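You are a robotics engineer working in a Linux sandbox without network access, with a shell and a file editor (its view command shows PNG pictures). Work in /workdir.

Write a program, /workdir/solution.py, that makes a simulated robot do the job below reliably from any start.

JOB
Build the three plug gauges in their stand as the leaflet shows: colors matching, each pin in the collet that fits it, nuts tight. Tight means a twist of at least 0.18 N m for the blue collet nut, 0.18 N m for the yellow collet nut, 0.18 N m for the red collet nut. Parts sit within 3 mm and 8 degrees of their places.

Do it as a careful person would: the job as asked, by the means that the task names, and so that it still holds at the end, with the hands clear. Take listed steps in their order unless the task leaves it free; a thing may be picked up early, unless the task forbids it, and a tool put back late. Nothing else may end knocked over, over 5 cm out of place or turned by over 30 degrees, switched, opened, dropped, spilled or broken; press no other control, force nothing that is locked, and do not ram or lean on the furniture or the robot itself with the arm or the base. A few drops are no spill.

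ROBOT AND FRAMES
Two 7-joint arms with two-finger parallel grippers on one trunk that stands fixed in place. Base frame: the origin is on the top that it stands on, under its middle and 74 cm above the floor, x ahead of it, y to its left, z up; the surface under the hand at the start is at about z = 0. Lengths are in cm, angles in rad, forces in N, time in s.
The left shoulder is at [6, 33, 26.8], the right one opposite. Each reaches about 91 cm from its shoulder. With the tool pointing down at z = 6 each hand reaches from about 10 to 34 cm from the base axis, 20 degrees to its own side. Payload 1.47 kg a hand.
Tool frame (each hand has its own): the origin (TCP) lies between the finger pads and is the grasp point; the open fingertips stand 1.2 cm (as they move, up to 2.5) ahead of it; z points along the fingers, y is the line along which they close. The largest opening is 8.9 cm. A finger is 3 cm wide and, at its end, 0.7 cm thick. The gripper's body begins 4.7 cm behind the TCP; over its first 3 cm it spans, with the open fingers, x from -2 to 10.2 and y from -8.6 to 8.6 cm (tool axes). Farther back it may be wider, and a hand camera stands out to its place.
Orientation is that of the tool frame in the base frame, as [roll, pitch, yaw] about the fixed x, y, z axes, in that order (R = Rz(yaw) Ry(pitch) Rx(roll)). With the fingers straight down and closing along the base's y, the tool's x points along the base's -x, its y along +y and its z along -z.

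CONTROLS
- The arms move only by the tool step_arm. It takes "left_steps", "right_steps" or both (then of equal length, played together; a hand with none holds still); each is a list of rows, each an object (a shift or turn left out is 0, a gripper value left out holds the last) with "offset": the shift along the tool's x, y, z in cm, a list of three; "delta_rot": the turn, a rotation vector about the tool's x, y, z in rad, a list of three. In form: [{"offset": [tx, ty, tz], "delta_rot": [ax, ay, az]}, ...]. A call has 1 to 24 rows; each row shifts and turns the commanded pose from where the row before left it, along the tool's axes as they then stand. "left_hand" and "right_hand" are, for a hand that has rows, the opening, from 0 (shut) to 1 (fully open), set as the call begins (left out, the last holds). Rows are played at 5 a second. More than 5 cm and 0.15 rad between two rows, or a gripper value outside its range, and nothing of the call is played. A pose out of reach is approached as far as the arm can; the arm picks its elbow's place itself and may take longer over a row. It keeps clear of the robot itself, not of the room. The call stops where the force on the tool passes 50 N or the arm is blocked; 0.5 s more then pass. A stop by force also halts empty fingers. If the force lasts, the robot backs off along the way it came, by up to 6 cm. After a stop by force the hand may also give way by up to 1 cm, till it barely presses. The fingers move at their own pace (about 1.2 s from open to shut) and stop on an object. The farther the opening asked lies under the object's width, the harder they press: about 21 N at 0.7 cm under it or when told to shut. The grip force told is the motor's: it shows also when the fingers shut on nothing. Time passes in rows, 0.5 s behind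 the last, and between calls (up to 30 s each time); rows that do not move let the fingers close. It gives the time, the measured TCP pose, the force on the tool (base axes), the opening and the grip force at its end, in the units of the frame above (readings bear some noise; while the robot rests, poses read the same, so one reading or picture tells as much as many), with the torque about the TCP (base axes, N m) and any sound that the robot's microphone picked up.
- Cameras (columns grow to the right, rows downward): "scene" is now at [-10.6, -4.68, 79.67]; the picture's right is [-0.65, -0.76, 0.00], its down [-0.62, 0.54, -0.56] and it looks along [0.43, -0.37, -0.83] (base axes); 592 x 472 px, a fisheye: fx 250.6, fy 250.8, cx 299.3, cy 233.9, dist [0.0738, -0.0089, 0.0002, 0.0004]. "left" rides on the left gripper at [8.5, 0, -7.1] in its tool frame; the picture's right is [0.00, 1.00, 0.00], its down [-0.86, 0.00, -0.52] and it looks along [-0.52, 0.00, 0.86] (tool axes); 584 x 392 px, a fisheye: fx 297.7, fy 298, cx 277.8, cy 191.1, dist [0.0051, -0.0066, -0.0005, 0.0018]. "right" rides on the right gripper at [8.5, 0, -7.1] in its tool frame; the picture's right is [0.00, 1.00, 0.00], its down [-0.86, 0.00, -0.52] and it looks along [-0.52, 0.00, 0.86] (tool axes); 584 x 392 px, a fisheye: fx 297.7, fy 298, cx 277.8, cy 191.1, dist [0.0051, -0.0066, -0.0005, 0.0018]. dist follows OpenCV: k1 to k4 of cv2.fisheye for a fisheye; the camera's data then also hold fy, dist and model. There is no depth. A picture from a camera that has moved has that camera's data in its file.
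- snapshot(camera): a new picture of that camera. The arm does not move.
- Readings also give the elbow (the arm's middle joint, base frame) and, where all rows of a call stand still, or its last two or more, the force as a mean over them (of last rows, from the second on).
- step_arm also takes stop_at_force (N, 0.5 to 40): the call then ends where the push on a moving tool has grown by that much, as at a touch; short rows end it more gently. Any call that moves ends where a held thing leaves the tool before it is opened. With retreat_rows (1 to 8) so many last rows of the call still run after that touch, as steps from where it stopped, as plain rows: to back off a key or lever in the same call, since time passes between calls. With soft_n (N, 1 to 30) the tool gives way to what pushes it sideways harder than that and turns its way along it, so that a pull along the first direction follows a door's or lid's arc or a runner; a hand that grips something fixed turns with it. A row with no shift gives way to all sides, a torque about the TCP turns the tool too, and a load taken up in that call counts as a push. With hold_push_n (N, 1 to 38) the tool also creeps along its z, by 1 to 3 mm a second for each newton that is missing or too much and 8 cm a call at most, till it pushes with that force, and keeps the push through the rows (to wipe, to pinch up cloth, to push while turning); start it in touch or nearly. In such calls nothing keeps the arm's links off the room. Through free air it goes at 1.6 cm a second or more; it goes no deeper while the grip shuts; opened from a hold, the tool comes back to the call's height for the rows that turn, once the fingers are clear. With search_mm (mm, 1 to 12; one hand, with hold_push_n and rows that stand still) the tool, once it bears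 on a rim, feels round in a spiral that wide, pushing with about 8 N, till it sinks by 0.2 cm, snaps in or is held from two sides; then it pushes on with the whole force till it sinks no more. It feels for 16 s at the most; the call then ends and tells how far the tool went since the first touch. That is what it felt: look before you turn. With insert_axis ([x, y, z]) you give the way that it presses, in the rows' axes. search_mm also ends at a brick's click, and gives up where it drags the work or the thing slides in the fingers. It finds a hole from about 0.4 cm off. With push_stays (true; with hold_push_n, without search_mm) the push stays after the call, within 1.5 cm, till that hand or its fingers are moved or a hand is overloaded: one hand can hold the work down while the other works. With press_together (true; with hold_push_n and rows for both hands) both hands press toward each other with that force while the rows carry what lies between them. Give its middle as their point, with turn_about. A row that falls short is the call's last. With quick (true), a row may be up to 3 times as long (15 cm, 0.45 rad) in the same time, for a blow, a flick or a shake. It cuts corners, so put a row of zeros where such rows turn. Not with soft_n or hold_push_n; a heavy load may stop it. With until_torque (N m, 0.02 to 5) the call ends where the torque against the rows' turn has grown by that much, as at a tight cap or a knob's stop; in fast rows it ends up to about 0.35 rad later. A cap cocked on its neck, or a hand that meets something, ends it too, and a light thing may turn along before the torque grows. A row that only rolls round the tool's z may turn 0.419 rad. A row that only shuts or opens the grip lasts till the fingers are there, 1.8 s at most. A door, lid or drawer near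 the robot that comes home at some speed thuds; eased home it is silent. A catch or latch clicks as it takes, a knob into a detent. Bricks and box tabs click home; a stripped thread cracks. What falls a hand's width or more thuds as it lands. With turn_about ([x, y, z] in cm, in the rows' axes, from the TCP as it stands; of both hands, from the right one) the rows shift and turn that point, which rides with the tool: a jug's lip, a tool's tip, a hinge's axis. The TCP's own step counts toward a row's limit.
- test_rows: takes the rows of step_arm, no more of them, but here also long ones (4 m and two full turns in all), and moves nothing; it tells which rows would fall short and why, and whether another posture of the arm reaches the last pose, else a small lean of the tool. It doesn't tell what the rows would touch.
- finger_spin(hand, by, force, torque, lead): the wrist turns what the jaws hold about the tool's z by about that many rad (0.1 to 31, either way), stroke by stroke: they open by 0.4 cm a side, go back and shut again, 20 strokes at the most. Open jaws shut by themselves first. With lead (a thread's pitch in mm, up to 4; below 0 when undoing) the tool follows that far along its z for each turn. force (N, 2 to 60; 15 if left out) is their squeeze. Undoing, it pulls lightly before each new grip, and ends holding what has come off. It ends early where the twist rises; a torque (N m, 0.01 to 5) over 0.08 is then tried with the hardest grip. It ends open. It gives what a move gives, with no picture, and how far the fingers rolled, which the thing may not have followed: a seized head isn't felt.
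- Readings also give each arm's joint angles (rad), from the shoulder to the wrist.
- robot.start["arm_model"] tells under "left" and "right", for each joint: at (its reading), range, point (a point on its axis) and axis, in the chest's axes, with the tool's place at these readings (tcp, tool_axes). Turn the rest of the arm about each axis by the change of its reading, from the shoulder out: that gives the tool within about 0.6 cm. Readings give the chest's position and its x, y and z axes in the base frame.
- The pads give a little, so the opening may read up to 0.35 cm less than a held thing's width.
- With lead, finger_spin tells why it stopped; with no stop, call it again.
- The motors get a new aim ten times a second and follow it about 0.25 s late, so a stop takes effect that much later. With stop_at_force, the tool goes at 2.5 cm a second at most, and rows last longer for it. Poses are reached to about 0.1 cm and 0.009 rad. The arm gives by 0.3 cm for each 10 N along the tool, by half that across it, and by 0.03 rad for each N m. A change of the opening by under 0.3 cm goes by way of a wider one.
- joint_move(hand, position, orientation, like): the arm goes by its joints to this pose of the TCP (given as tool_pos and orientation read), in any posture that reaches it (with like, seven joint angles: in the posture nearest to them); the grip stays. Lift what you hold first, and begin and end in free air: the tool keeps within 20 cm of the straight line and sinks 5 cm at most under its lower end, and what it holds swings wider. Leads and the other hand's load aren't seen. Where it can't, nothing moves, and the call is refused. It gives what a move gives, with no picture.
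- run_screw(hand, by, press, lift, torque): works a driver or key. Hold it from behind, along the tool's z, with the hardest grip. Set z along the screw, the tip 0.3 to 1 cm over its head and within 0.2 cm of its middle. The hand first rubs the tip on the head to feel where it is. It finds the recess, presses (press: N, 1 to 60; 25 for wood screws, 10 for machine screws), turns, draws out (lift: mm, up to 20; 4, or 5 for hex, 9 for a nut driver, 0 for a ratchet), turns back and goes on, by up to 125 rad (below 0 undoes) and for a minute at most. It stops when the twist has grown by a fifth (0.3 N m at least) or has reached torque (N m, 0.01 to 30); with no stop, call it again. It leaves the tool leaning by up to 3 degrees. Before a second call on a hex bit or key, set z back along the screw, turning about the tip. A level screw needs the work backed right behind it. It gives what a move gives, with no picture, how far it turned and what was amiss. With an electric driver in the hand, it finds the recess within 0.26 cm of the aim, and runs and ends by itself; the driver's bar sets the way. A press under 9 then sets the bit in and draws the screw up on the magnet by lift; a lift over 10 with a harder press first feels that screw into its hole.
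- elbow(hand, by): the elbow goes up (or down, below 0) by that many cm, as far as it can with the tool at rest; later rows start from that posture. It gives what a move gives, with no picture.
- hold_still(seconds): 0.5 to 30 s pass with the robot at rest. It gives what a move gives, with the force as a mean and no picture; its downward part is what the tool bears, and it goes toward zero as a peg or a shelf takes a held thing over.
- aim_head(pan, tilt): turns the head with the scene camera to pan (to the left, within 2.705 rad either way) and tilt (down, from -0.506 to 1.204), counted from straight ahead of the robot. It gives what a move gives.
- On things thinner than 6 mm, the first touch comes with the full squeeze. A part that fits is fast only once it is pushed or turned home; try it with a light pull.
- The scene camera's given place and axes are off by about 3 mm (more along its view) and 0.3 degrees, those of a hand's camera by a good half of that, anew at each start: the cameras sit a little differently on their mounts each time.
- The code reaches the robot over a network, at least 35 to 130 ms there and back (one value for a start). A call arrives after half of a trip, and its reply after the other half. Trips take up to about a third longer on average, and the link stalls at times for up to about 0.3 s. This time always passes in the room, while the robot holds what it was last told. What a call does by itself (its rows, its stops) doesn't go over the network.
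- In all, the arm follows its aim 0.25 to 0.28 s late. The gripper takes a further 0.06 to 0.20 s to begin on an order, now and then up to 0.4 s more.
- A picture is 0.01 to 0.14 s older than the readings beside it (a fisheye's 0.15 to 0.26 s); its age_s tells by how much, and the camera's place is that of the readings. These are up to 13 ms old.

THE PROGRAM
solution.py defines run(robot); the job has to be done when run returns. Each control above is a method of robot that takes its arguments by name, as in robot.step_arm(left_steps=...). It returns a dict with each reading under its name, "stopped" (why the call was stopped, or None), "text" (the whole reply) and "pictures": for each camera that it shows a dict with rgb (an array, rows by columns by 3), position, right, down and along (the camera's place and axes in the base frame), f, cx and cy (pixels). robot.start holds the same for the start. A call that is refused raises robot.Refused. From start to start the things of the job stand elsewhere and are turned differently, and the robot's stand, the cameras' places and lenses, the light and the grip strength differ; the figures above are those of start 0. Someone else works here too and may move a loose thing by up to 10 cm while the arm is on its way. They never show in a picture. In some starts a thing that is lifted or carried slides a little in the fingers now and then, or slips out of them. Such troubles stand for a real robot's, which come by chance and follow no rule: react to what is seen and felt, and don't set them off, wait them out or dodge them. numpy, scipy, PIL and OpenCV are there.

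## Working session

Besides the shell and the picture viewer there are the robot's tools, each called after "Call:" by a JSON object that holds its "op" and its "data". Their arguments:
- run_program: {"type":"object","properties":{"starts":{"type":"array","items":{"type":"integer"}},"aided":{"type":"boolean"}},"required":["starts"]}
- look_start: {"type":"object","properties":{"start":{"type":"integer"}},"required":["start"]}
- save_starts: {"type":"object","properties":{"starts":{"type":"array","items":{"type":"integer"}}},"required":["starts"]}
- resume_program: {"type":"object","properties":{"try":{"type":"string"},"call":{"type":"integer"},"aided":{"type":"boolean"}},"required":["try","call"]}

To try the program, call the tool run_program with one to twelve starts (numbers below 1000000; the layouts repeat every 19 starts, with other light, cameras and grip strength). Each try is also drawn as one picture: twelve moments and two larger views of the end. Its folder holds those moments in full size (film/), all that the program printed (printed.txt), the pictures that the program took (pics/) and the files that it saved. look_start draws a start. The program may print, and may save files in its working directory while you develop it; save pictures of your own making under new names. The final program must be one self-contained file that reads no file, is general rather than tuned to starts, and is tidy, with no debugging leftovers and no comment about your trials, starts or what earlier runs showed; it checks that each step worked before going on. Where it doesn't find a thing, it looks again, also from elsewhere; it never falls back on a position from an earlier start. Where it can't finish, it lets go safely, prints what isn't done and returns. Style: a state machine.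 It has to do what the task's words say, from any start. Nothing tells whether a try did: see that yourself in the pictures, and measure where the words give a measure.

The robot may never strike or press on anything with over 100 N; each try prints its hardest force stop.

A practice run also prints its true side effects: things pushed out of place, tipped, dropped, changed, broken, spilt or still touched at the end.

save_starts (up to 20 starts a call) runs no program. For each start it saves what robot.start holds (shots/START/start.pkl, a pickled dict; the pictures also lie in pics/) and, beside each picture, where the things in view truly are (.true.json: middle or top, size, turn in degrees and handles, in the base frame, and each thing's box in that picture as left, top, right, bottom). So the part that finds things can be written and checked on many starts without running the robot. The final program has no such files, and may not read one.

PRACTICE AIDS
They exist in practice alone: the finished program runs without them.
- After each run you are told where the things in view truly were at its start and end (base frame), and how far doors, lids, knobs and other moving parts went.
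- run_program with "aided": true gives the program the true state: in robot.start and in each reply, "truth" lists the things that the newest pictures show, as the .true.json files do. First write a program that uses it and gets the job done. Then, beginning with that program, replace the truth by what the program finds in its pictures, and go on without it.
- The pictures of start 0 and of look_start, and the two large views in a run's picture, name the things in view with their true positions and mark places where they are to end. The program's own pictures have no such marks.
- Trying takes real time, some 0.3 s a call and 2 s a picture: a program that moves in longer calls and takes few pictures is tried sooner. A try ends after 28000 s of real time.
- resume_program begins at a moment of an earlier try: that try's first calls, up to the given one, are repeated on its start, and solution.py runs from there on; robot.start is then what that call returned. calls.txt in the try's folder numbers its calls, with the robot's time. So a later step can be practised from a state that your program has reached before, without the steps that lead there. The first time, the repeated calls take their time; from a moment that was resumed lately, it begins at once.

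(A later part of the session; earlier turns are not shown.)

View /workdir/runs/035_start178/film.png

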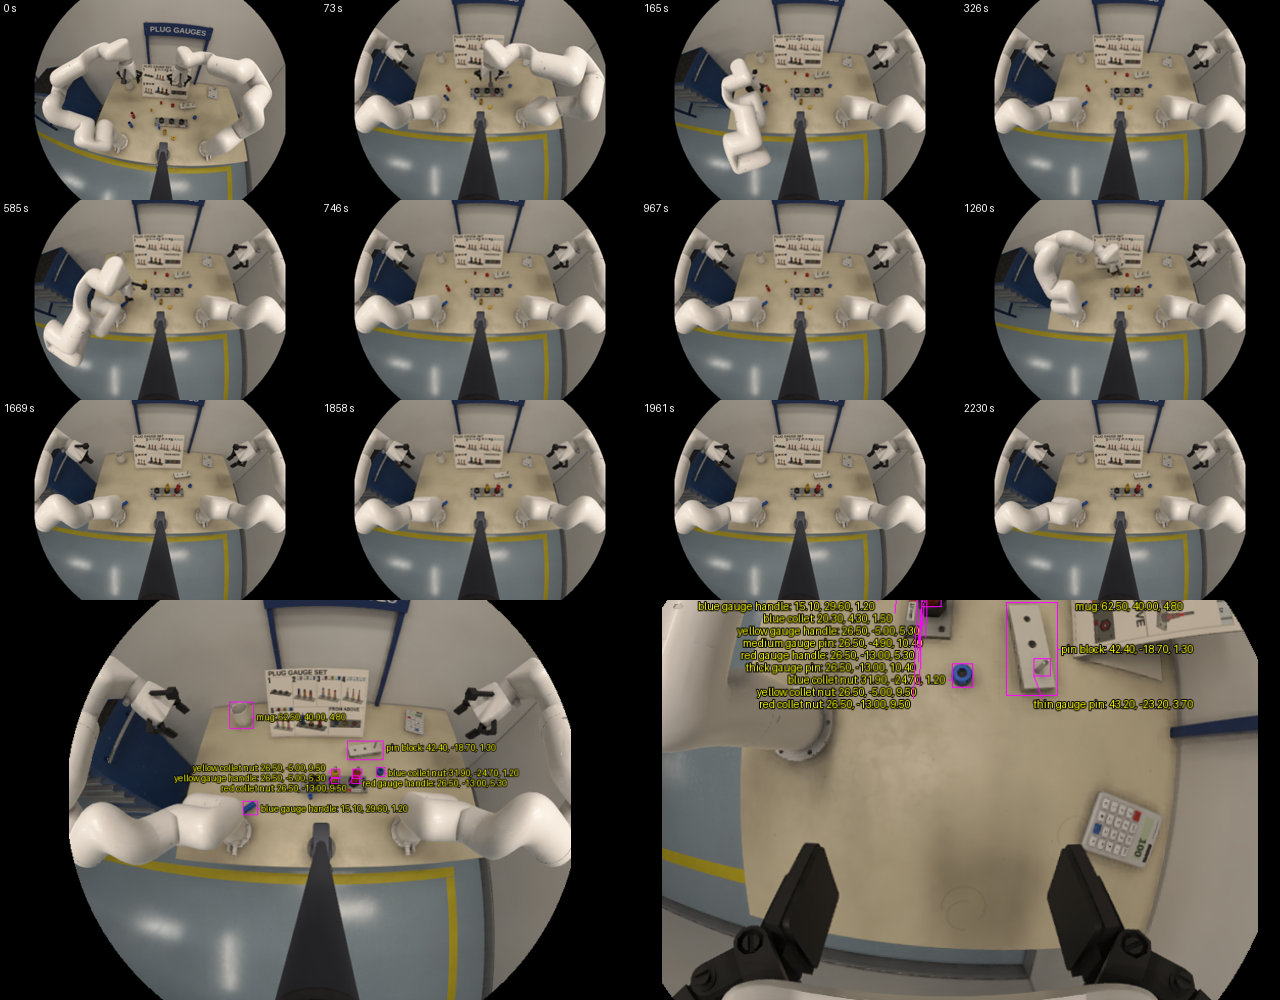

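View /workdir/runs/035_start184/film.png

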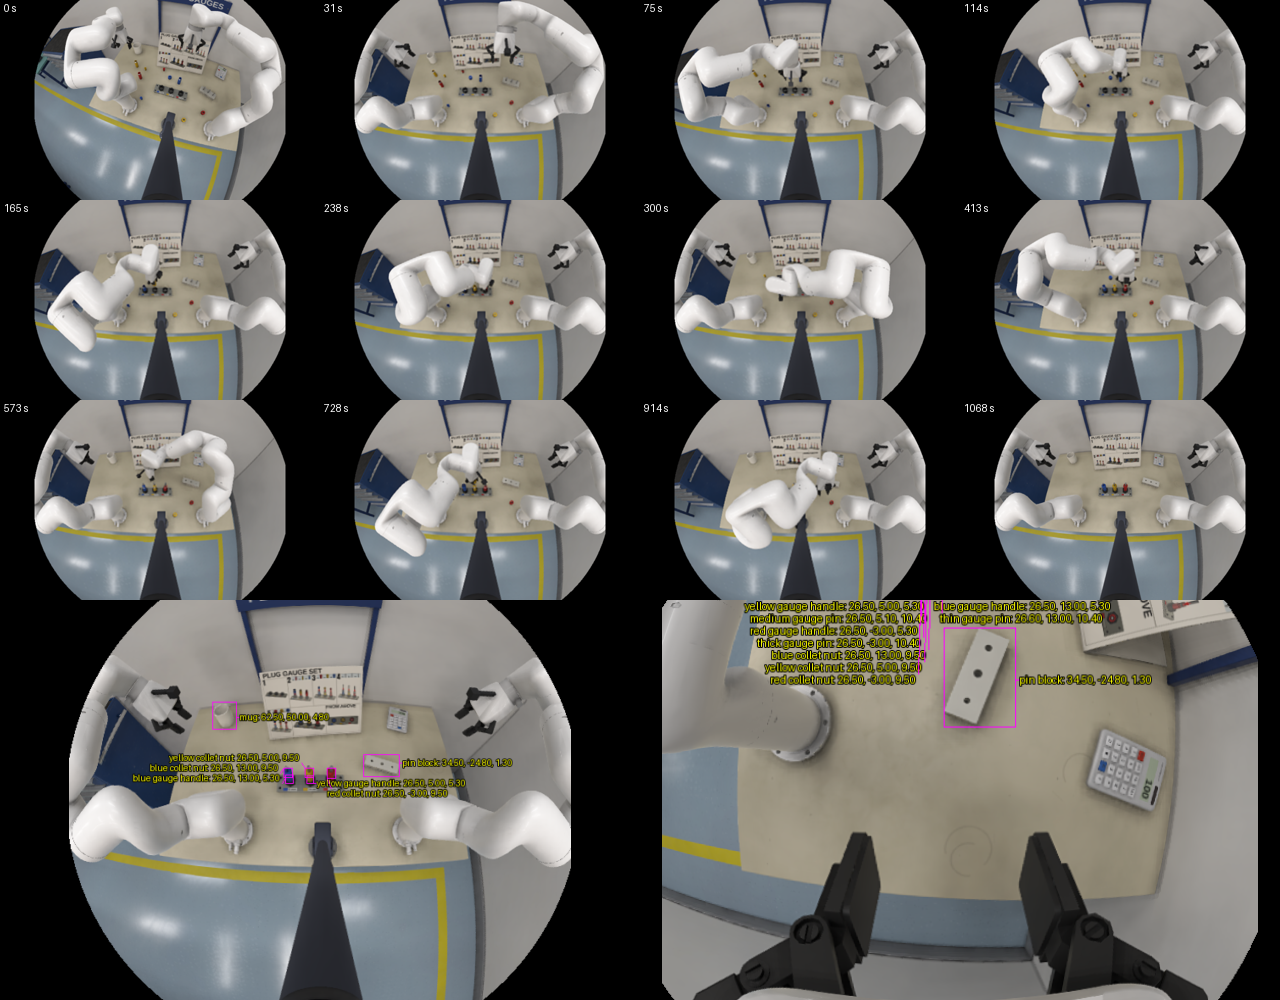

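```bash
cd /workdir && cat runs/035_start178/printed.txt | head -30; wc -l runs/035_start178/calls.txt; head -c 1500 runs/035_start178/calls.txt; ls runs/035_start178/pics | wc -l; ls runs/035_start178; grep -n "make_room" src/*.py
```

```text
carry (blue handle): the right arm did not get there (stopped in row 7 (right hand): the held thing left the tool; the commanded pose is now the measured one)
make_room (blue handle): no arm can take it
make_room (blue handle): no arm can take it
make_room (blue handle): no arm can take it
make_room (blue handle): no arm can take it
make_room (blue handle): no arm can take it
make_room (blue handle): no arm can take it
make_room (blue handle): no arm can take it
make_room (blue handle): no arm can take it
make_room (blue handle): no arm can take it
make_room (blue handle): no arm can take it
make_room (blue handle): no arm can take it
make_room (blue handle): no arm can take it
make_room (blue handle): no arm can take it
make_room (blue handle): no arm can take it
Not done: the blue handle is not in its place; the blue collet is not in its place; the blue pin is not in its place; the blue nut is not in its place
1622 runs/035_start178/calls.txt
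1 0.1 s test_rows
2 3.5 s step_arm
3 5.2 s joint_move
4 5.3 s test_rows
5 9.7 s step_arm
6 11.0 s aim_head
7 12.1 s hold_still
8 12.2 s snapshot
9 13.2 s step_arm
10 13.3 s snapshot
11 14.3 s step_arm
12 14.4 s snapshot
13 14.5 s test_rows
14 18.0 s step_arm
15 19.0 s step_arm
16 19.1 s snapshot
17 19.2 s test_rows
18 22.8 s step_arm
19 22.9 s test_rows
20 26.9 s step_arm
21 28.7 s step_arm
22 28.8 s snapshot
23 28.9 s test_rows
24 32.5 s step_arm
25 40.8 s test_rows
26 45.9 s step_arm
27 46.9 s step_arm
28 46.9 s snapshot
29 47.1 s test_rows
30 50.1 s step_arm
31 51.1 s step_arm
32 51.2 s snapshot
33 51.3 s test_rows
34 54.7 s step_arm
35 55.7 s step_arm
36 55.8 s snapshot
37 55.9 s test_rows
38 58.9 s step_arm
39 59.9 s step_arm
40 60.0 s snapshot
41 60.4 s test_rows
42 65.8 s step_arm
43 67.0 s step_arm
44 69.1 s joint_move
45 69.2 s test_rows
46 73.4 s step_arm
47 74.4 s step_arm
48 74.5 s snapshot
49 74.6 s test_rows
50 77.8 s step_arm
51 78.8 s step_arm
52 78.9 s snapshot
53 79.0 s test_rows
54 82.5 s step_arm
55 83.5 s step_arm
56 83.5 s snapshot
57 83.7 s test_rows
58 86.7 s step_arm
59 87.7 s step_arm
60 87.8 s snapshot
61 99.6 s test_rows
62 99.8 s test_rows
63 100.0 s test_rows
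64 100.2 s test_rows
65 100.3 s test_rows
66 100.5 s test_rows
67 104.9 s step_arm
68 105.9 s step_arm
69 106.0 s snapshot
70 107.5 s step_arm
71 108.5 s step_arm
72 108.6 s snapshot
73 110.3 s step_arm
74 113.5 s step_arm
75 114.5 s step_arm
76 116.3 s step_arm
77 117.1 s step_arm
78 119.1 516
calls.txt
film
film.png
pics
printed.txt
solution.py
src/60_job.py:244:    def make_room(self):
src/60_job.py:285:                return self.make_room
```

```bash
cd /workdir && wc -l src/*.py && sed -n 1,420p src/60_job.py
```

```text
    12 src/00_head.py
    17 src/05_const.py
   223 src/10_geometry.py
   107 src/20_outline.py
   145 src/25_things.py
   207 src/30_arm.py
   180 src/35_sight.py
   363 src/40_bench.py
   211 src/50_plan.py
   549 src/60_job.py
  2014 total


# ----------------------------------------------------------------------------
# The job, as a state machine: each state returns the next one
# ----------------------------------------------------------------------------

class Job:
    def __init__(self, robot):
        self.link = Link(robot)
        self.arms = [Arm(self.link, name) for name in ("left", "right")]
        self.bench = Bench([arm.base for arm in self.arms])
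        self.calibrated = False
        self.hemmed = []    # parts that are to be moved before the gauges rise beside them
        self.tight = set()
        self.setbacks = 0
        self.last_round = False
        self.arm = None     # the arm at work
        self.part = None    # the part that it works on
        self.hold = None    # the tool's pose in that part's frame
        self.unsure = False  # of that pose, as the part has moved in the fingers
        self.target = None  # the part's frame where it is to go

    def run(self):
        state = self.survey
        while state:
            try:
                state = state()
            except (Trouble, ValueError, LookupError, ArithmeticError, cv2.error) as trouble:
                print(f"{state.__name__}{f' ({self.part})' if self.part else ''}: {trouble}")
                self.setbacks += 1
                state = self.recover if self.setbacks < 4 * PATIENCE else self.finish
        self.report()

    # ---- moving and looking

    @property
    def laden(self):
        return self.part is not None and self.part.held

    def route(self, arm, goal, opening=None, then=()):
        """A free way for a hand with what it holds, which may slide down on the way."""
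        boxes = hand_boxes(max(arm.opening, opening or 0))
        if self.laden and arm is self.arm:
            points = self.hold.local(self.part.corners)
            points = np.vstack([points, points + [0, 0, 3.0 if self.unsure else 1.5 * (self.part.name == "handle")]])
            boxes = np.vstack([boxes, np.column_stack([points.min(axis=0), points.max(axis=0)]).ravel()])
        return route(arm, goal, boxes, self.bench.obstacles(), self.laden and arm is self.arm, then)

    def travel(self, arm, goal, opening=None, then=()):
        """Goes to goal if there is a free way, and tells whether there was."""
        path = self.route(arm, goal, opening, then)
        if path and self.laden:
            arm.move(path[:-1], stride=2.5)
            arm.move([goal], stride=0.5, stop_at_force=8)
        elif path:
            arm.move(path, opening=opening)
        return bool(path)

    def park(self, arm):
        rest = arm.stance(27, 0.4, 36, 1.1, 0.45)
        if np.linalg.norm(arm.pose.p - rest.p) > 3 and (self.bench.stand is None or not self.travel(arm, rest)):
            aside, high = way_up(arm, self.bench.obstacles(), 34)
            arm.move([aside] + course(arm, high, rest))
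        arm.straighten()

    def use(self, arm):
        """Makes room for an arm to work."""
        for other in self.arms:
            if other is not arm:
                self.park(other)
        self.arm = arm

    def look_around(self, place):
        """Pictures of a place from up to three sides."""
        obstacles, stops = self.bench.obstacles(), {}
        for arm in self.arms:
            tools = [(far, tool_down(*place[:2], max(place[2] + 10, 17) + far, yaw) @ Pose([5 + 1.4 * far, 0, 0]))
                     for far in (0, 5) for yaw in np.linspace(0, 2 * np.pi, 12, endpoint=False)]
            stops[arm] = cheapest_first((effort(arm, self.part, tool, 6.0, obstacles) + far, tool)
                                        for far, tool in tools)
        views = []
        for arm in sorted(self.arms, key=lambda arm: sum(min(cost, 10) for cost, _ in stops[arm])):
            for cost, tool in stops[arm]:
                if len(views) < 3 and cost < 10 and all(tool.angle_to(view.tool) > 1.5 for view in views):
                    self.use(arm)
                    if self.travel(arm, tool, 6.0):
                        views.append(arm.look())
            if len(views) > 1:
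                break
        return [Sight(view) for view in views]

    def stand_over(self, z, opening, stroke=0.0):
        """Brings a hand that can turn back by stroke over the part's gauge; returns its pose at this height."""
        bench, part = self.bench, self.part
        obstacles, spot = bench.obstacles(without=bench.gauge(part.colour)), bench.socket(part.colour).p
        options = []
        for arm, yaw in itertools.product(self.arms, np.linspace(0, 2 * np.pi, 24, endpoint=False)):
            tools = [tool_down(*spot[:2], z, yaw - stroke * share) for share in spaced(stroke, 0.45)]
            cost = max(effort(arm, part, tool, opening, obstacles) for tool in tools)
            if cost < 15:
                options.append((cost + (tools[0].angle_to(arm.pose) / 3 if arm is self.arm else 1.5), arm, tools))
        for _, arm, tools in cheapest_first(options)[:12]:
            self.use(arm)
            if self.travel(arm, tools[0].shifted(z=5), opening, tools):
                return tools[0]
        raise Trouble("no arm can get over it")

    def toil(self, part, gone=(), built=()):
        """How hard it would be to lift a part, with some parts gone from their places and some built in."""
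        obstacles = np.vstack([self.bench.obstacles(without=[part, *gone]), self.bench.built(built)])
        return next(ways(self.bench, self.arms, part, part.pose, obstacles, due=False), [np.inf])[0]

    # ---- states: finding things

    def survey(self):
        """Looks over the whole table, from more places as long as something is missing."""
        bench = self.bench
        self.part = None
        for arm in sorted(self.arms, key=lambda arm: -arm.side * arm.pose.p[1]):
            self.park(arm)
        self.link("aim_head", pan=0, tilt=1.2)
        self.link("hold_still", seconds=0.5)
        views = [View(self.link("snapshot", camera="scene")["pictures"]["scene"])] + [arm.look() for arm in self.arms]
        for stance in ((31, -0.8, 36, 0.8, 0.4), (42, -0.45, 36, 1.6, 0.4), (26, -1.25, 36, 1.0, 0.45),
                       (27, 1.2, 36, 1.2, 0.45)):
            for arm in self.arms:
                path = arm.sweep(arm.pose, arm.stance(*stance))
                if arm.reaches(path):
                    arm.move(path, opening=MAX_OPENING)
                    views.append(arm.look())
                    self.park(arm)
            shown = bench.map_table([Sight(view) for view in views])
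            if all(part in shown and part.setbacks < 2 or part.seated for part in bench.parts):
                break
        if bench.stand is None:
            print("The stand is not to be seen.")
            return self.finish
        return self.choose if self.calibrated else self.calibrate

    def calibrate(self):
        """Finds how each hand's camera sits on its mount, from pictures of the stand from all sides."""
        bench = self.bench
        for arm in sorted(self.arms, key=lambda arm: -arm.polar(bench.stand.p)[0]):
            self.use(arm)
            bearing, views = arm.polar(bench.stand.p)[1], []
            for swivel, z in ((0.9, 20), (2.3, 14), (3.9, 20), (5.3, 14)):
                if self.travel(arm, tool_down(*bench.stand.p[:2], z, bearing + arm.side * swivel)):
                    views.append(bench.screened(arm.look(), []))
            if len(views) < 2:
                continue

            def arrange(x):
                stand = bench.stand.nudged([x[0], x[1], 0, 0, 0, x[2]])
                return [(view, view.tool @ arm.mount.nudged(x[3:]), STAND, stand) for view in views]

            fit = Fit(arrange, [1, 1, 0.05] + [0.2] * 3 + [0.004] * 3, (8, 6, 5, 4, 3, 2, 2))
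            if fit.support < 0.6:
                bench.stand = None
                raise Trouble("the stand does not fit its pictures")
            bench.stand, arm.mount = arrange(fit.x)[0][3], arm.mount.nudged(fit.x[3:])
        self.calibrated = True
        for part in bench.loose():
            step = bench.parts.index(part)
            if self.toil(part, bench.parts[:step], bench.parts[:step]) > max(14, self.toil(part) + 3):
                self.hemmed.append(part)
        return self.choose

    def choose(self):
        """Takes up the next step of the leaflet that is still to do."""
        bench = self.bench
        self.hemmed = [part for part in self.hemmed if part.setbacks < 3]
        for part in self.hemmed + bench.parts:
            gauge = bench.gauge(part.colour)
            ready = part in self.hemmed or all(earlier.seated for earlier in gauge[:gauge.index(part)])
            if ready and part.setbacks < PATIENCE:
                self.part = part
                if not part.seated:
                    return self.examine if part.pose is None or part.doubtful else self.approach
                if part.name == "nut" and part not in self.tight:
                    return self.tighten
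        self.part = None
        return self.finish if len(self.tight) == len(BORES) or self.last_round else self.start_over

    def start_over(self):
        """Gives each part that was given up one more chance, now that all else is done."""
        self.last_round = True
        for part in self.bench.parts:
            if part.setbacks >= PATIENCE:
                part.setbacks, part.vain, part.tried = PATIENCE // 2, [], []
        return self.survey

    def examine(self):
        """Looks from close by at a part that may have fallen; if it is missing, wherever it could be."""
        bench, part = self.bench, self.part
        if bench.in_block(part):
            raise Trouble("the pin block is not to be seen")
        socket = bench.socket(part.colour, part.seat)
        leads = part.leads + [socket.p] + list(lattice(14, 46, -54, 54, 27).reshape(-1, 3))
        for _ in range(len(leads) + 3):
            if part.pose is None and not leads:
                break
            place = leads.pop(0) if part.pose is None else part.pose.apply(part.middle)
            sights = self.look_around(place)
            if sights and part not in self.hemmed and np.linalg.norm((place - socket.p)[:2]) < 4:
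                z = bench.in_gauge(part, [sight.view for sight in sights])
                if z is not None:
                    part.pose, part.doubtful = socket.at_height(z), False
                    part.seated = part.name == "nut" and z < part.seat + 0.3
                    return self.choose if part.name == "nut" else self.press if z < part.mouth - 0.5 else self.approach
            if sights and part.name == "pin" and bench.back_in_hole(sights, part, place):
                return self.approach
            if sights:
                bench.find_parts(sights)
            if part.pose is not None and np.linalg.norm((part.pose.apply(part.middle) - place)[:2]) < 6:
                if sights and bench.identify(sights, part):
                    return self.approach
                part.rule_out()
            if part.name == "pin" and len(sights) > 1 and bench.find_pin(sights, part, place):
                return self.approach
        part.setbacks += PATIENCE // 3
        raise Trouble("it is nowhere to be seen")

    # ---- states: taking a part

    def plan(self):
        """Picks the arm and the grip for the part, and goes to hover over it; tells whether there is a way."""
        bench, part, failed = self.bench, self.part, []
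        for way in ways(bench, self.arms, part, part.pose, bench.obstacles(without=[part]), part not in self.hemmed):
            if len(failed) > 60 or any(way.arm is other.arm and way.tool.angle_to(other.tool) < 0.2
                                       and bool(way.targets) >= bool(other.targets) for other in failed):
                continue
            self.use(way.arm)
            hold, hover = way.pose.inverse() @ way.tool, way.tool.shifted(z=12)
            path = self.route(way.arm, hover, way.opening, descent(way.tool, 12))
            onward = [course(way.arm, hover, target.at_height(part.mouth + 2) @ hold, step=20)
                      + there_and_up(target @ hold) for target in way.targets]
            if path and (not onward or any(way.arm.reaches(path + [way.tool] + poses) for poses in onward)):
                part.pose, self.hold = way.pose, hold
                way.arm.move(path, opening=way.opening)
                return True
            failed.append(way if path else way._replace(targets=[]))
        return False

    def make_room(self):
        """For a part that no arm can take: has a loose part beside it moved first, if that helps."""
        part = self.part
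        away = {other: np.linalg.norm(other.pose.p - part.pose.p) for other in self.bench.loose()}
        near = [other for other, gap in away.items() if other is not part and gap < 15 and other.setbacks < 2]
        if part in self.hemmed:
            self.hemmed.remove(part)
        elif near and self.toil(part, near) < self.toil(part):
            self.hemmed.append(min(near, key=lambda other: (self.toil(part, [other]), away[other])))
        else:
            if part.name == "pin":  # it may be a mere edge of something else
                part.rule_out()
            raise Trouble("no arm can take it")
        part.setbacks += 1
        return self.choose

    def locate(self, again):
        """Looks at the part from the working hand; it, or anything else, may have been moved."""
        bench, part = self.bench, self.part
        sight, before = Sight(self.arm.look()), part.pose
        shown = bench.find_parts([sight])
        if bench.in_block(part):
            if not bench.find_block([sight]):
                raise Trouble("the pin block is not where it was")
        elif again and part in shown and part.apart(before, part.pose) < 0.7:
            if bench.refine(sight, part) < 0.55:
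                part.pose = before
        elif bench.refine(sight, part) < (0.45 if part in shown else 0.7):
            raise Trouble("it is not where it was")

    def over_top(self, gap):
        """The tool's pose for the grip, lifted till the fingertips are this far over the part."""
        pick = self.part.pose @ self.hold
        top = self.part.pose.apply(self.part.corners)[:, 2].max()
        return pick.shifted(z=top + gap - lowest(pick, hand_boxes(self.arm.opening)))

    def approach(self):
        """Comes down over the part with a look from high and one from low, and starts anew if it has moved."""
        part = self.part
        for _ in range(6):
            if not self.plan():
                return self.make_room
            planned = part.pose
            for last in (False, True):
                self.locate(last)
                if part.doubtful:
                    part.setbacks += 1
                    return self.choose
                pick, things = part.pose @ self.hold, self.bench.obstacles(without=[part])
                free = clearance(things, densely([pick, self.arm.pose]), hand_boxes(self.arm.opening), -1.0) > 0.05
                if not free or part.apart(planned, part.pose) > 0.8 or planned.angle_to(part.pose) > 0.15:
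                    break
                if last:
                    return self.grasp
                self.arm.move([self.over_top(2.0)], stride=2.5)
        raise Trouble("it does not stay in one place")

    def grasp(self):
        arm, bench, part = self.arm, self.bench, self.part
        pick = part.pose @ self.hold
        arm.settle(self.over_top(0.7), 0.12)
        if arm.play(arm.rows([pick], 0.5), stop_at_force=6):
            if arm.pose.p[2] > pick.p[2] + 0.3:
                raise Trouble("the fingers meet something on the way down")
            pick = pick.at_height(arm.pose.p[2] + 0.05)
        arm.settle(pick)
        arm.grip(0.0)
        offset = arm.pose.local(part.pose.p) - self.hold.inverse().p
        self.hold = self.hold @ Pose(-offset * [1, 0, 1])
        if not self.fits_fingers(0.11 if bench.in_block(part) else 0.33):
            if bench.in_block(part):
                bench.feel_hole(part, arm.opening)
            raise Trouble(f"the fingers shut on {arm.opening:.2f} cm")
        part.held, part.leads, self.unsure = True, [part.pose.p], False
        arm.move([pick.shifted(z=LIFT)], stride=0.5)
        if bench.in_block(part):
            del bench.holes[part.colour]
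        return self.carry

    def fits_fingers(self, tolerance=0.33):
        """Whether the opening is the part's width; a handle may have rolled from its corners to its flats."""
        holds = [self.hold] + [upright(0, 0, 0, np.pi / 6) @ self.hold] * bool(self.part.sides)
        self.hold = min(holds, key=lambda hold: abs(self.arm.opening - self.part.width(hold)))
        return abs(self.arm.opening - self.part.width(self.hold)) < tolerance

    def measure_hold(self):
        """Sees how the part sits between the fingers; returns the picture."""
        part, picture, self.unsure = self.part, self.arm.look(), True
        if not self.fits_fingers():
            raise Trouble("it has slipped in the fingers")
        view, pads = self.bench.screened(picture, [part]), Pose([0, 0, fingertips(self.arm.opening) - 0.5])
        inside = pads.inverse() @ self.hold.inverse()

        def fitted(lean, slide):
            """Its pose if it slid about so far while the tool had this lean: how likely, how well shown, the pose."""
            def held(x):
                return pads.nudged([*turn(y=-lean) @ x[:3], 0, x[3], 0]) @ inside

            spread, reaches = ([0.1, 0.05, 1.0, 0.08], (4, 3, 2, 2)) if slide else ([0.1, 0.05, 0.1, 0.02], (3, 2, 2))
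            fit = Fit(lambda x: [(view, view.pose, part.shape, view.tool @ held(x))], spread, reaches, [0, 0, slide, 0])
            shift = (self.hold @ held(fit.x)).apply(part.middle) - part.middle
            doubt = 0.03 * (bool(slide) + abs(shift[2])) + 0.4 * min(np.hypot(*shift[:2]), 0.5) + 0.1 * (slide < 0)
            support = fit.support * min(fit.seen / 0.3, 1)
            return support - doubt, support, held(fit.x)

        leans = [view.tool.lean] + [0.0] * int(abs(view.tool.lean) > 0.2)
        fits = [fitted(0.0, 0.0)] + [fitted(lean, slide) for slide in np.arange(-1.9, 2.4, 0.3) for lean in leans]
        _, support, held = best_first(fits)[0]
        if support < 0.48:
            raise Trouble("it does not sit in the fingers as it should")
        self.hold, part.pose, self.unsure = held.inverse(), view.tool @ held, False
        return picture

    # ---- states: placing it

    def tool_at(self, z):
        """The tool's pose that puts the held part's foot at this height over its target."""
        return self.target.at_height(z) @ self.hold

    def foot(self):
        return (self.arm.pose @ self.hold.inverse()).p[2]

    def carry(self):
        part = self.part
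        self.measure_hold()
        for _, target in [] if part in self.hemmed else seatings(self.bench, self.arm, part, self.hold)[:6]:
            self.target = target
            if self.travel(self.arm, self.tool_at(part.mouth + 1.5), then=there_and_up(target @ self.hold)):
                return self.insert
        return self.set_down

    def aim(self, view):
        """Sets the target on what the part goes into, as the hand sees that."""
        bench = self.bench
        shapes = [(bench.screened(view, [part]), part.shape, part.pose)
                  for part in bench.gauge(self.part.colour) if part.seated]
        shapes.append((bench.screened(view, []), STAND, bench.stand))
        fit = Fit(lambda x: [(view, view.pose, shape, pose.shifted(*x)) for view, shape, pose in shapes],
                  [0.1, 0.1], (4, 3, 2))
        if fit.support < 0.4:
            raise Trouble("its place does not look as it should")
        self.target = Pose(bench.socket(self.part.colour).shifted(*fit.x).p, self.target.R)

    def insert(self):
        """Lowers the part into its gauge as far as the fingers let it, feeling for the way in if it bears on a rim."""
        arm, part = self.arm, self.part
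        arm.settle(self.tool_at(part.mouth + 1.5), 0.15)
        self.aim(self.measure_hold())
        depth = deepest(self.bench, part, self.hold)
        if depth is None:
            return self.set_down
        arm.settle(self.tool_at(part.mouth + 0.4), 0.05)
        down, home = (-arm.pose.R[2]).tolist(), depth == part.seat
        for attempt in range(3):
            if attempt:
                arm.play([STILL] * 3, hold_push_n=6, search_mm=1 + 2 * attempt, insert_axis=down)
            if self.foot() > depth + 0.15:
                arm.shift([0, 0, depth - 0.4 * home - self.foot()], stride=0.25, stop_at_force=4)
            if self.foot() < depth + 0.25:
                break
        if home:
            arm.play([STILL] * 4, hold_push_n=7, insert_axis=down)
        if not self.fits_fingers():
            raise Trouble("it has slipped in the fingers")
        if self.foot() > depth + 0.3:
            raise Trouble(f"it stays {self.foot() - depth:.1f} cm too high")
        self.let_go(self.target.at_height(depth))
        return self.confirm if home else self.press

    def let_go(self, pose):
        """Opens the fingers from a part that has this pose, and rises clear of it."""
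        arm, part = self.arm, self.part
        arm.grip(min(arm.opening + SLACK, MAX_OPENING))
        part.held, part.pose, self.hold = False, pose, pose.inverse() @ arm.pose
        arm.move([self.over_top(0.5)], stride=1.0)
        arm.move([arm.pose.shifted(z=3)], stride=2.0)
```

```bash
cd /workdir && cat src/5*.py; cat tmp/hook.py
```

```text
# ----------------------------------------------------------------------------
# Planning: how to hold a part, with which arm, and along which way
# ----------------------------------------------------------------------------

Way = collections.namedtuple("Way", "cost arm pose tool opening targets")
PAD = lattice(-2.2, 2.2, -2.4, 1.0, 0.1).reshape(-1, 3)[:, [0, 2, 1]]  # on and beside a pad, from the middle of its tip


def lean_cost(lean):
    return abs(lean) * (2 + 4 * abs(lean)) + 12 * max(-0.5 - lean, 0)


STYLES = sorted((lean_cost(lean) + abs(aside) + aside ** 2 + 2 * (SLACK - slack), lean, aside, slack)
                for lean in (0.0, -0.25, 0.25, -0.5, 0.5, 0.75, 1.0) for aside in (0, -1, 1, -2.2, 2.2)
                for slack in (SLACK, 0.8))


def lowest(pose, boxes):
    """The height of the lowest corner of boxes that ride on a pose."""
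    return pose.p[2] + np.minimum(boxes[:, 0::2] * pose.R[2], boxes[:, 1::2] * pose.R[2]).sum(axis=1).min()


def clearance(points, poses, boxes, floor=0.0):
    """The least gap from boxes that ride on the poses to the points, up to ROOMY; 0 if they meet the floor."""
    low, high = boxes[:, 0::2], boxes[:, 1::2]
    least = ROOMY
    for pose in poses:
        bottom = lowest(pose, boxes)
        if bottom < floor + 0.03 or least == 0:
            return 0.0
        local = pose.local(points[points[:, 2] > max(bottom - least, floor + 0.05)])
        local = local[np.all((local > low.min(axis=0) - least) & (local < high.max(axis=0) + least), axis=1), None]
        outside = np.maximum(np.maximum(low - local, local - high), 0)
        least = np.sqrt(np.sum(outside * outside, axis=2).min(initial=least ** 2))
    return least


def descent(goal, height):
    """Poses on the way straight down to goal, close enough together to test it."""
    return [goal.shifted(z=height * (1 - share)) for share in spaced(height, 3.0)[1:]]


def there_and_up(goal):
    """A pose at which a part is let go, and the one to which the hand must then be able to rise."""
    return [goal, goal.shifted(z=8)]


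def effort(arm, part, tool, opening, obstacles, floor=0.0):
    """What it costs an arm to come down to a pose from above; inf if it can't."""
    cost = arm.strain(tool) + arm.strain(tool.shifted(z=10)) / 2 + 0.3 * abs(np.sin(tool.yaw))
    if np.isinf(cost):
        return cost
    gap = min(clearance(obstacles, densely([tool, tool.shifted(z=14)]), hand_boxes(opening), floor),
              arm.forearm_gap(tool, obstacles))
    tried = sum(np.linalg.norm((tool.p - other.p)[:2]) < 3 and tool.angle_to(other) < 0.6 for other in part.tried)
    return cost + 2 / gap - 2 / ROOMY + 6 * tried if gap > 0.25 else np.inf


def grips(part, pose, lean, aside):
    """The tool poses with this lean whose pads bear well on a part and clear its floor, each with its cost."""
    if standing(pose):
        yaws = pose.yaw + np.linspace(0, 2 * np.pi, part.sides or 24, endpoint=False)
    else:
        yaws = heading(pose) + np.arange(4) * np.pi / 2
    for yaw in yaws:
        axes = tool_down(0, 0, 0, yaw, lean).R
        axis = pose.R[:, 2] @ axes
        on_pad = PAD[:, None] + (np.linspace(*part.zone, 25)[:, None] - part.pinch) * axis
        contact = np.ptp(part.zone) * np.mean((np.abs(on_pad[..., 0]) < 1.42) & (on_pad[..., 2] < -0.05), axis=1)
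        tips = pose.apply([0, 0, part.pinch]) + axes[:, 1] * axis[1] * (part.middle[2] - part.pinch) - PAD @ axes.T
        costs = 6 * np.maximum(0.8 - contact, 0) + np.linalg.norm(PAD - [aside, 0, -1], axis=1) + 3 * abs(axis[1])
        costs[(contact < 0.3) | (tips[:, 2] - 1.5 * abs(axes[2, 0]) < part.floor(pose) + 0.1)] = np.inf
        tool = Pose(tips[costs.argmin()], axes)
        if np.isfinite(costs.min()):
            yield costs.min(), tool @ Pose([0, 0, -fingertips(part.width(pose.inverse() @ tool))])


def deepest(bench, part, hold):
    """How low a held part's foot goes before the fingers meet its gauge; None if it doesn't get in."""
    seat, boxes = bench.socket(part.colour), hand_boxes(part.width(hold))[:FINGER_BOXES]
    below = [other for other in bench.gauge(part.colour) if other.seated]
    points = np.vstack([bench.built(below), seat.apply(column(4.0, 1.2, 3.8).surface(0.4))])
    for z in np.arange(part.seat, part.mouth - 0.5, 0.1):
        if clearance(points, densely([seat.at_height(z) @ hold, seat.at_height(part.mouth) @ hold]), boxes) > 0.1:
            return z
    return None


def seatings(bench, arm, part, hold):
    """The poses in which a part held so can go into its gauge, the best first, each with its cost."""
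    depth = None if abs(hold.lean) > 1.7 else deepest(bench, part, hold)
    if depth is None:
        return []
    obstacles = bench.obstacles(without=[other for other in bench.gauge(part.colour) if other.seated] + [part])
    everything, body, found = bench.obstacles(without=[part]), hand_boxes(part.width(hold))[FINGER_BOXES:], []
    for yaw in np.linspace(0, 2 * np.pi, part.sides or 24, endpoint=False):
        target = bench.socket(part.colour, depth) @ upright(0, 0, 0, yaw)
        cost = effort(arm, part, target @ hold, part.width(hold) + SLACK, obstacles)
        if np.isfinite(cost) and clearance(everything, [target.at_height(part.seat) @ hold], body) > 0.25:
            found.append((cost + lean_cost(hold.lean), target))
    return cheapest_first(found)


def resting_leans(part, hold):
    """How a part held so can be put down or tipped on its side: the cost, the tool's lean, and how far it falls."""
    lying, pin = np.pi / 2 - part.slope, part.name == "pin"
    detour = 2 if pin else 6 + 4 * part.setbacks
    tipping = 0.1 if part.name == "nut" else 0.55  # a nut that is tipped over does not stay on its side
    rests = (0, 8 * pin, 0), (lying, detour, tipping), (-lying, detour, tipping), (np.pi, 30 + 2 * detour, 0)
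    by_its_ends = abs(hold.R[2, 1]) > 0.7
    for tilt, cost, play in [(-hold.lean, detour, 0)] if by_its_ends else rests:
        level = wrap(hold.lean + tilt)
        lean = np.clip(level, -0.6, 1.15)
        tool = part.resting(tool_down(0, 0, 0, 0, lean).R @ hold.R.T, np.zeros(3)) @ hold
        fall = max(0.15 - lowest(tool, hand_boxes(part.width(hold))), 0)
        if abs(level - lean) <= play and fall < 1.0:
            yield cost + lean_cost(lean) + 15 * abs(level - lean) + 15 * fall, lean, fall


def set_downs(bench, arm, part, hold, rests):
    """The poses in which a part held so can be put on an open place of the table, the best first, with their costs."""
    obstacles, opening, found = bench.obstacles(without=[part]), min(part.width(hold) + SLACK, MAX_OPENING), []
    for (far, spot), (rest, lean, fall) in itertools.product(bench.free_spots(part, 10), rests):
        for yaw in np.linspace(0, 2 * np.pi, 12, endpoint=False):
            target = part.resting(tool_down(0, 0, 0, yaw, lean).R @ hold.R.T, spot + [0, 0, fall])
            cost = effort(arm, part, target @ hold, opening, obstacles)
            if np.isfinite(cost):
                found.append((cost + far + rest, target))
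    return cheapest_first(found)


def ways(bench, arms, part, pose, obstacles, due=True, styles=STYLES):
    """The ways to take a part, about the best first. One with no targets only serves to put it down elsewhere."""
    waiting, seats, room = [], {}, {}

    def putting_down(arm, hold):
        rest, lean, fall = min(resting_leans(part, hold), default=(99, 0, 0))
        key = (arm, round(lean, 1))
        if lean > 0.6 and key not in room:
            room[key] = (set_downs(bench, arm, part, hold, [(0, lean, fall)]) or [[99]])[0][0]
        return rest + room.get(key, 0)

    for least, lean, aside, slack in styles:
        waiting = cheapest_first(waiting)
        while waiting and waiting[0].cost < least + 1:
            yield waiting.pop(0)
        for aspect, arm in itertools.product(part.aspects(pose), arms):
            for cost, tool in grips(part, aspect, lean, aside):
                hold = aspect.inverse() @ tool
                opening = min(part.width(hold) + slack, MAX_OPENING)
                cost += least + effort(arm, part, tool, opening, obstacles, part.floor(pose))
                cost += np.linalg.norm(tool.p - arm.pose.p) / 80 + tool.angle_to(arm.pose) / 20
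                if np.isinf(cost):
                    continue
                key = (arm, *np.round([hold.lean, hold.p[2], part.width(hold)], 1))
                if key not in seats:
                    seats[key] = seatings(bench, arm, part, hold)[:4] if due else []
                if seats[key]:
                    waiting.append(Way(cost + seats[key][0][0], arm, aspect, tool, opening, [t for _, t in seats[key]]))
                waiting.append(Way(cost + putting_down(arm, hold) + 20 * due, arm, aspect, tool, opening, []))
    yield from cheapest_first(waiting)


def course(arm, start, goal, nearest=22, straight=True, step=8.0):
    """Poses from start to goal, with a leaning hand brought upright for the way if so asked."""
    first, last = (tool_down(*pose.p, pose.yaw) if straight and abs(pose.lean) > 0.55 else pose
                   for pose in (start, goal))
    middle = arm.sweep(first, last, nearest, step)
    return [start] + [first] * (first is not start) + middle + [goal] * (last is not goal)


def raised(path, boxes, obstacles, margin, floor):
    """A path with its poses lifted as far as it takes to keep a margin from all things; None if that doesn't help."""
    lifts = []
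    for leg in zip(path, path[1:]):
        poses = list(densely(leg))
        lifts.append(next((z for z in np.arange(0, 26, 1.0)
                           if min(lowest(pose, boxes) for pose in poses) + z > floor
                           and clearance(obstacles, [pose.shifted(z=z) for pose in poses], boxes) >= margin), None))
        if lifts[-1] is None:
            return None
    lifts = np.maximum(lifts[:1] + lifts, lifts + lifts[-1:])
    lifts = np.minimum(np.maximum.accumulate(lifts), np.maximum.accumulate(lifts[::-1])[::-1])
    return [pose.shifted(z=lift) for pose, lift in zip(path, lifts)]


def way_up(arm, obstacles, z):
    """Poses that bring a hand up to a height, by way of a turn or a step if it can't rise where it is."""
    start, boxes = arm.pose, hand_boxes(arm.opening)
    turns = [tool_down(*start.p, start.yaw + yaw) for yaw in (0.0, 0.5, -0.5, 1.0, -1.0, 1.6, -1.6, 2.2, -2.2)]
    steps = [start.shifted(*turn(z=start.yaw + k * np.pi / 4) @ [far, 0, 0]) for far in (5, 10) for k in range(8)]
    paths = [[pose, pose.at_height(max(pose.p[2], z))] for pose in [start, *turns, *steps]]
    free = (path for path in paths if path is paths[0] or clearance(obstacles, densely([start, *path]), boxes) > 0.2)
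    return next(filter(arm.reaches, free), paths[0])


def route(arm, goal, boxes, obstacles, laden, then=()):
    """A free way to goal that the arm can follow, and on through the poses `then`; None if there is none."""
    start = arm.pose
    end = goal.at_height(min(goal.p[2], start.p[2])) if laden else goal
    leaning = max(abs(start.lean), abs(goal.lean)) > 0.55
    for height, nearest in ((0, 22), (0, 30), (20, 22), (30, 26)):
        first, last = (pose.at_height(max(pose.p[2], height)) for pose in (start, end))
        for straight in (True, False)[:1 + leaning]:
            path = course(arm, first, last, nearest, straight, 4.0 if laden else 8.0)
            path = raised(path, boxes, obstacles, 1.4, LIFT - 0.4) or raised(path, boxes, obstacles, 0.4, LIFT - 0.4)
            if path and arm.reaches(path + [goal, *then]):
                return path + [goal]
    return None


# ---- DEV HOOK
import sys as _sys, pickle as _pickle, traceback as _tb, builtins as _bi
np.set_printoptions(precision=2,suppress=True,linewidth=200)
_LOG=[]; _SUP=[]; _CALLS=[]; _J=[None]; _TRUTH={}
def _log(*a): _LOG.append(f"[{len(_CALLS)}] "+' '.join(str(x) for x in a))
def print(*a):
    _log('PRINT',*a); _bi.print(f"[{len(_CALLS)}]",*a)
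def _tname(p): return {'blue':'thin','yellow':'medium','red':'thick'}[p.colour]+' gauge pin' if p.name=='pin' else {'handle':'%s gauge handle','collet':'%s collet','nut':'%s collet nut'}[p.name]%p.colour
_STATES={}
def _pp(p): return None if p is None else (p.p.copy(),p.R.copy())
def _dump(j):
    b=j.bench; f=_sys._getframe(2); stack=[]
    while f: stack.append(f.f_code.co_name); f=f.f_back
    return dict(stand=_pp(b.stand),block=_pp(b.block),leaflet=_pp(b.leaflet),sockets=dict(b.sockets),holes=dict(b.holes),clutter=b.clutter,top=b.top,
        parts=[(_pp(p.pose),p.seated,p.held,p.doubtful) for p in b.parts],part=j.part and str(j.part),hold=_pp(j.hold),mounts={a.name:_pp(a.mount) for a in j.arms},
        stack=[n for n in stack if hasattr(Job,n)],readings={k:v for k,v in j.link.readings.items() if k not in('pictures','text','truth')})
_lc=Link.__call__
def _call(self,control,**k):
    try: r=_lc(self,control,**k)
    except Trouble as t:
        _CALLS.append((control,k,str(t))); raise
    _CALLS.append((control,k,dict(r,pictures={n:{a:b for a,b in p.items() if a!='rgb'} for n,p in (r.get('pictures') or {}).items()})))
    j=_J[0]
    if r.get('sound') or 'thud' in r['text'] or 'heard' in r['text']: _log('   SOUND',[l for l in r['text'].split('\n') if 'thud' in l or 'sound' in l or 'heard' in l])
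    if control=='snapshot':
        _STATES[len(_CALLS)]=_dump(j)
        T={t['name']:t for t in r.get('truth') or []}
        for n,t in T.items():
            o=_TRUTH.get(n)
            if o and np.linalg.norm(np.subtract(o['centre'],t['centre']))>.25 and not (j.part and n==_tname(j.part) and j.part.held): _log('   MOVED',n,o['centre'],t['centre'],t['yaw'],t['tilt'])
            _TRUTH[n]=t
        if j.part and _tname(j.part) in T:
            t=T[_tname(j.part)]; s=''
            if j.part.held:
                P=j.arm.pose@j.hold.inverse(); s=f"heldoff {j.arm.pose.R.T@(np.array(t['centre'])-P.apply([0,0,j.part.height/2+.03]))}"
            _log('   true',t['centre'],t['yaw'],'tilt',t['tilt'],s)
    elif control!='test_rows' and j and j.arm:
        n=j.arm.name; o={a:b for a,b in k.items() if not a.endswith('_steps') and a!='insert_axis'}
        extra={a:b for a,b in r.items() if not a.startswith(('left','right','chest','head','text','truth','pictures','stop','t'))}
        if o or r['stopped'] or extra: _log('  ',control,o,r.get(n+'_tool_pos'),'F',r.get(n+'_ft_force'),'o',r.get(n+'_opening'),r.get(n+'_finger_force'),(r['stopped'] or '')[:150],extra or '')
    elif control=='test_rows' and 'every row is in reach' not in r['text']: _log('   test',r['text'][:130])
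    return r
Link.__call__=_call
_fi=Fit.__init__
def _fit(self,*a,**k):
    _fi(self,*a,**k); f=_sys._getframe(1); _SUP.append(self.support)
    while f.f_code.co_name in('fit_on_table','fit_part','<listcomp>','<genexpr>'): f=f.f_back
    if f.f_code.co_name not in('fit_block','find_stand','best_fit','refine','identify','rated','measure_hold','find_pin','fitted'): _log('   fit',f.f_code.co_name,self.x,f'sup {self.support:.2f} seen {self.seen:.2f}')
Fit.__init__=_fit
_bf=best_fit
def best_fit(*a,**k):
    f=_bf(*a,**k); _log('   best',_sys._getframe(1).f_code.co_name,f.x,f'sup {f.support:.2f}'); return f
import time as _time
def _desc(part):
    p=part.pose
    return 'None' if p is None else f"{p.apply(part.middle)} yaw {np.degrees(p.yaw if standing(p) else heading(p)):.0f} tilt {np.degrees(np.arccos(np.clip(p.R[2,2],-1,1))):.0f}"
def _wrapb(name):
    f=getattr(Bench,name)
    def g(self,*a,**k):
        r=f(self,*a,**k)
        part=[x for x in a if isinstance(x,Part)]
        if name=='find_parts': _log('   find_parts doubtful',[str(p) for p in self.parts if p.doubtful])
        else: _log('  ',name,r,_desc(part[0]) if part else '')
        return r
    setattr(Bench,name,g)
for _n in 'refine identify in_gauge find_parts find_block find_pin'.split(): _wrapb(_n)
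def _state(name):
    f=getattr(Job,name)
    def g(self,*a,**k):
        _J[0]=self; t0=_time.process_time()
        if name not in('locate','plan','measure_hold','look_around'): _log(name.upper(),self.part or '',self.arm.name if self.arm else '',f"t={self.link.readings['t']}")
        if name in _INJECT: _INJECT[name](self)
        r=f(self,*a,**k)
        if name=='calibrate': _log('   hemmed',[str(p) for p in self.hemmed],self.bench.holes)
        if name=='measure_hold': _log('   hold',self.hold.p,f'lean {self.hold.lean:.3f}',np.array(_SUP[-8:]))
        if name=='plan' and r:
            r_=self.part.pose@self.hold; _log('   plan',self.arm.name,r_.p,f'yaw {r_.yaw:.2f} lean {r_.lean:.2f} hold {self.hold.p} {self.hold.lean:.2f} cpu {_time.process_time()-t0:.1f}')
        return r
    g.__name__=name; setattr(Job,name,g)
_INJECT={}
for _n in 'survey calibrate examine approach locate plan grasp carry insert confirm press tighten recover finish set_down make_room measure_hold look_around'.split():
    if hasattr(Job,_n): _state(_n)
def run(robot):
    try: Job(robot).run()
    except Exception: print(_tb.format_exc()[-900:])
    else: print('t',_J[0].link.readings['t'],'cpu',round(_time.process_time()))
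    finally:
        _pickle.dump(_STATES,open('states.pkl','wb'))
        open('log.txt','w').write('\n'.join(_LOG)+'\n')
        _pickle.dump((dict(robot.start,pictures={n:{a:b for a,b in p.items() if a!='rgb'} for n,p in robot.start['pictures'].items()}),_CALLS),open('calls.pkl','wb'))
```

```bash
cd /workdir && awk 'NR>=61 && NR<=260 {print $1,$2,$4}' runs/035_start178/calls.txt | awk '{if($3==p){n++} else {if(p!="")printf "%s(%s,t=%s)x%d ",p,f,t,n; p=$3;n=1;f=$1;t=$2}} END{print p,n}'; ls runs/035_start178/pics | grep png | head -60 | tr '\n' ' '
```

```text
test_rows(61,t=99.6)x6 step_arm(67,t=104.9)x2 snapshot(69,t=106.0)x1 step_arm(70,t=107.5)x2 snapshot(72,t=108.6)x1 step_arm(73,t=110.3)x7 snapshot(80,t=120.2)x1 test_rows(81,t=120.8)x1 step_arm(82,t=122.8)x2 test_rows(84,t=124.9)x1 step_arm(85,t=130.3)x2 joint_move(87,t=135.6)x1 aim_head(88,t=136.6)x1 hold_still(89,t=137.7)x1 snapshot(90,t=137.8)x1 step_arm(91,t=138.8)x1 snapshot(92,t=138.9)x1 step_arm(93,t=139.9)x1 snapshot(94,t=140.0)x1 test_rows(95,t=140.1)x1 step_arm(96,t=143.3)x2 snapshot(98,t=144.4)x1 test_rows(99,t=144.6)x1 step_arm(100,t=148.2)x1 test_rows(101,t=148.3)x1 step_arm(102,t=151.5)x2 snapshot(104,t=152.6)x1 test_rows(105,t=152.8)x1 step_arm(106,t=156.4)x1 test_rows(107,t=160.3)x1 step_arm(108,t=164.9)x2 snapshot(110,t=166.0)x1 test_rows(111,t=166.2)x1 step_arm(112,t=169.6)x2 snapshot(114,t=170.7)x1 test_rows(115,t=173.6)x1 step_arm(116,t=177.6)x1 test_rows(117,t=177.9)x16 step_arm(133,t=183.7)x1 aim_head(134,t=184.8)x1 hold_still(135,t=185.8)x1 snapshot(136,t=185.9)x1 step_arm(137,t=186.9)x1 snapshot(138,t=187.0)x1 step_arm(139,t=188.1)x1 snapshot(140,t=188.2)x1 test_rows(141,t=188.3)x1 step_arm(142,t=191.5)x2 snapshot(144,t=192.6)x1 test_rows(145,t=192.7)x1 step_arm(146,t=196.3)x1 test_rows(147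,t=196.4)x1 step_arm(148,t=199.6)x2 snapshot(150,t=200.7)x1 test_rows(151,t=200.8)x1 step_arm(152,t=204.4)x1 test_rows(153,t=206.2)x1 step_arm(154,t=209.0)x2 snapshot(156,t=210.1)x1 test_rows(157,t=210.2)x1 step_arm(158,t=213.4)x1 test_rows(159,t=213.5)x1 step_arm(160,t=216.3)x2 snapshot(162,t=217.4)x1 test_rows(163,t=217.6)x1 step_arm(164,t=220.8)x1 test_rows(165,t=223.4)x1 step_arm(166,t=227.6)x2 snapshot(168,t=228.7)x1 test_rows(169,t=228.9)x1 step_arm(170,t=233.5)x1 test_rows(171,t=233.6)x1 step_arm(172,t=237.8)x2 snapshot(174,t=238.9)x1 test_rows(175,t=239.0)x1 step_arm(176,t=243.6)x1 test_rows(177,t=246.7)x1 step_arm(178,t=249.1)x2 snapshot(180,t=250.2)x1 test_rows(181,t=250.3)x1 step_arm(182,t=253.1)x1 test_rows(183,t=253.2)x1 step_arm(184,t=255.7)x2 snapshot(186,t=256.8)x1 test_rows(187,t=256.9)x1 step_arm(188,t=259.7)x1 test_rows(189,t=263.1)x1 step_arm(190,t=267.7)x2 snapshot(192,t=268.8)x1 test_rows(193,t=269.0)x1 step_arm(194,t=272.4)x2 snapshot(196,t=273.5)x1 test_rows(197,t=277.1)x1 step_arm(198,t=281.1)x1 test_rows(199,t=281.4)x16 step_arm(215,t=288.1)x1 aim_head(216,t=289.2)x1 hold_still(217,t=290.3)x1 snapshot(218,t=290.4)x1 step_arm(219,t=291.4)x1 snapshot(220,t=291.5)x1 step_arm(221,t=292.5)x1 snapshot(222,t=292.6)x1 test_rows(223,t=292.7)x1 step_arm(224,t=295.9)x2 snapshot(226,t=297.2)x1 test_rows(227,t=297.4)x1 step_arm(228,t=301.0)x1 test_rows(229,t=301.1)x1 step_arm(230,t=304.3)x2 snapshot(232,t=305.4)x1 test_rows(233,t=305.5)x1 step_arm(234,t=309.2)x1 test_rows(235,t=311.2)x1 step_arm(236,t=314.0)x2 snapshot(238,t=315.1)x1 test_rows(239,t=315.2)x1 step_arm(240,t=318.5)x1 test_rows(241,t=318.6)x1 step_arm(242,t=321.4)x2 snapshot(244,t=322.5)x1 test_rows(245,t=322.6)x1 step_arm(246,t=325.8)x1 test_rows(247,t=328.7)x1 step_arm(248,t=332.9)x2 snapshot(250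,t=334.0)x1 test_rows(251,t=334.2)x1 step_arm(252,t=338.8)x1 test_rows(253,t=338.9)x1 step_arm(254,t=343.1)x2 snapshot(256,t=344.2)x1 test_rows(257,t=344.3)x1 step_arm(258,t=348.9)x1 test_rows(259,t=351.7)x1 step_arm 1
000_left.png 000_right.png 000_scene.png 010_scene.png 012_left.png 014_right.png 019_left.png 026_right.png 035_left.png 040_left.png 044_left.png 049_left.png 059_right.png 064_right.png 068_right.png 073_right.png 084_right.png 087_right.png 097_right.png 1013_left.png 1016_left.png 1026_left.png 1032_left.png 1056_right.png 1059_right.png 1067_right.png 1073_right.png 1086_right.png 1091_right.png 1094_right.png 109_scene.png 1104_right.png 1109_right.png 1118_right.png 111_left.png 1123_right.png 1126_right.png 1139_right.png 113_right.png 1144_right.png 1154_right.png 1165_right.png 1170_right.png 1173_right.png 117_left.png 1182_right.png 1187_right.png 1201_right.png 1213_right.png 1219_scene.png 1221_left.png 1223_right.png 1227_left.png 1233_right.png 1239_left.png 1245_right.png 124_right.png 1251_left.png 1257_right.png 1263_left.png 
```

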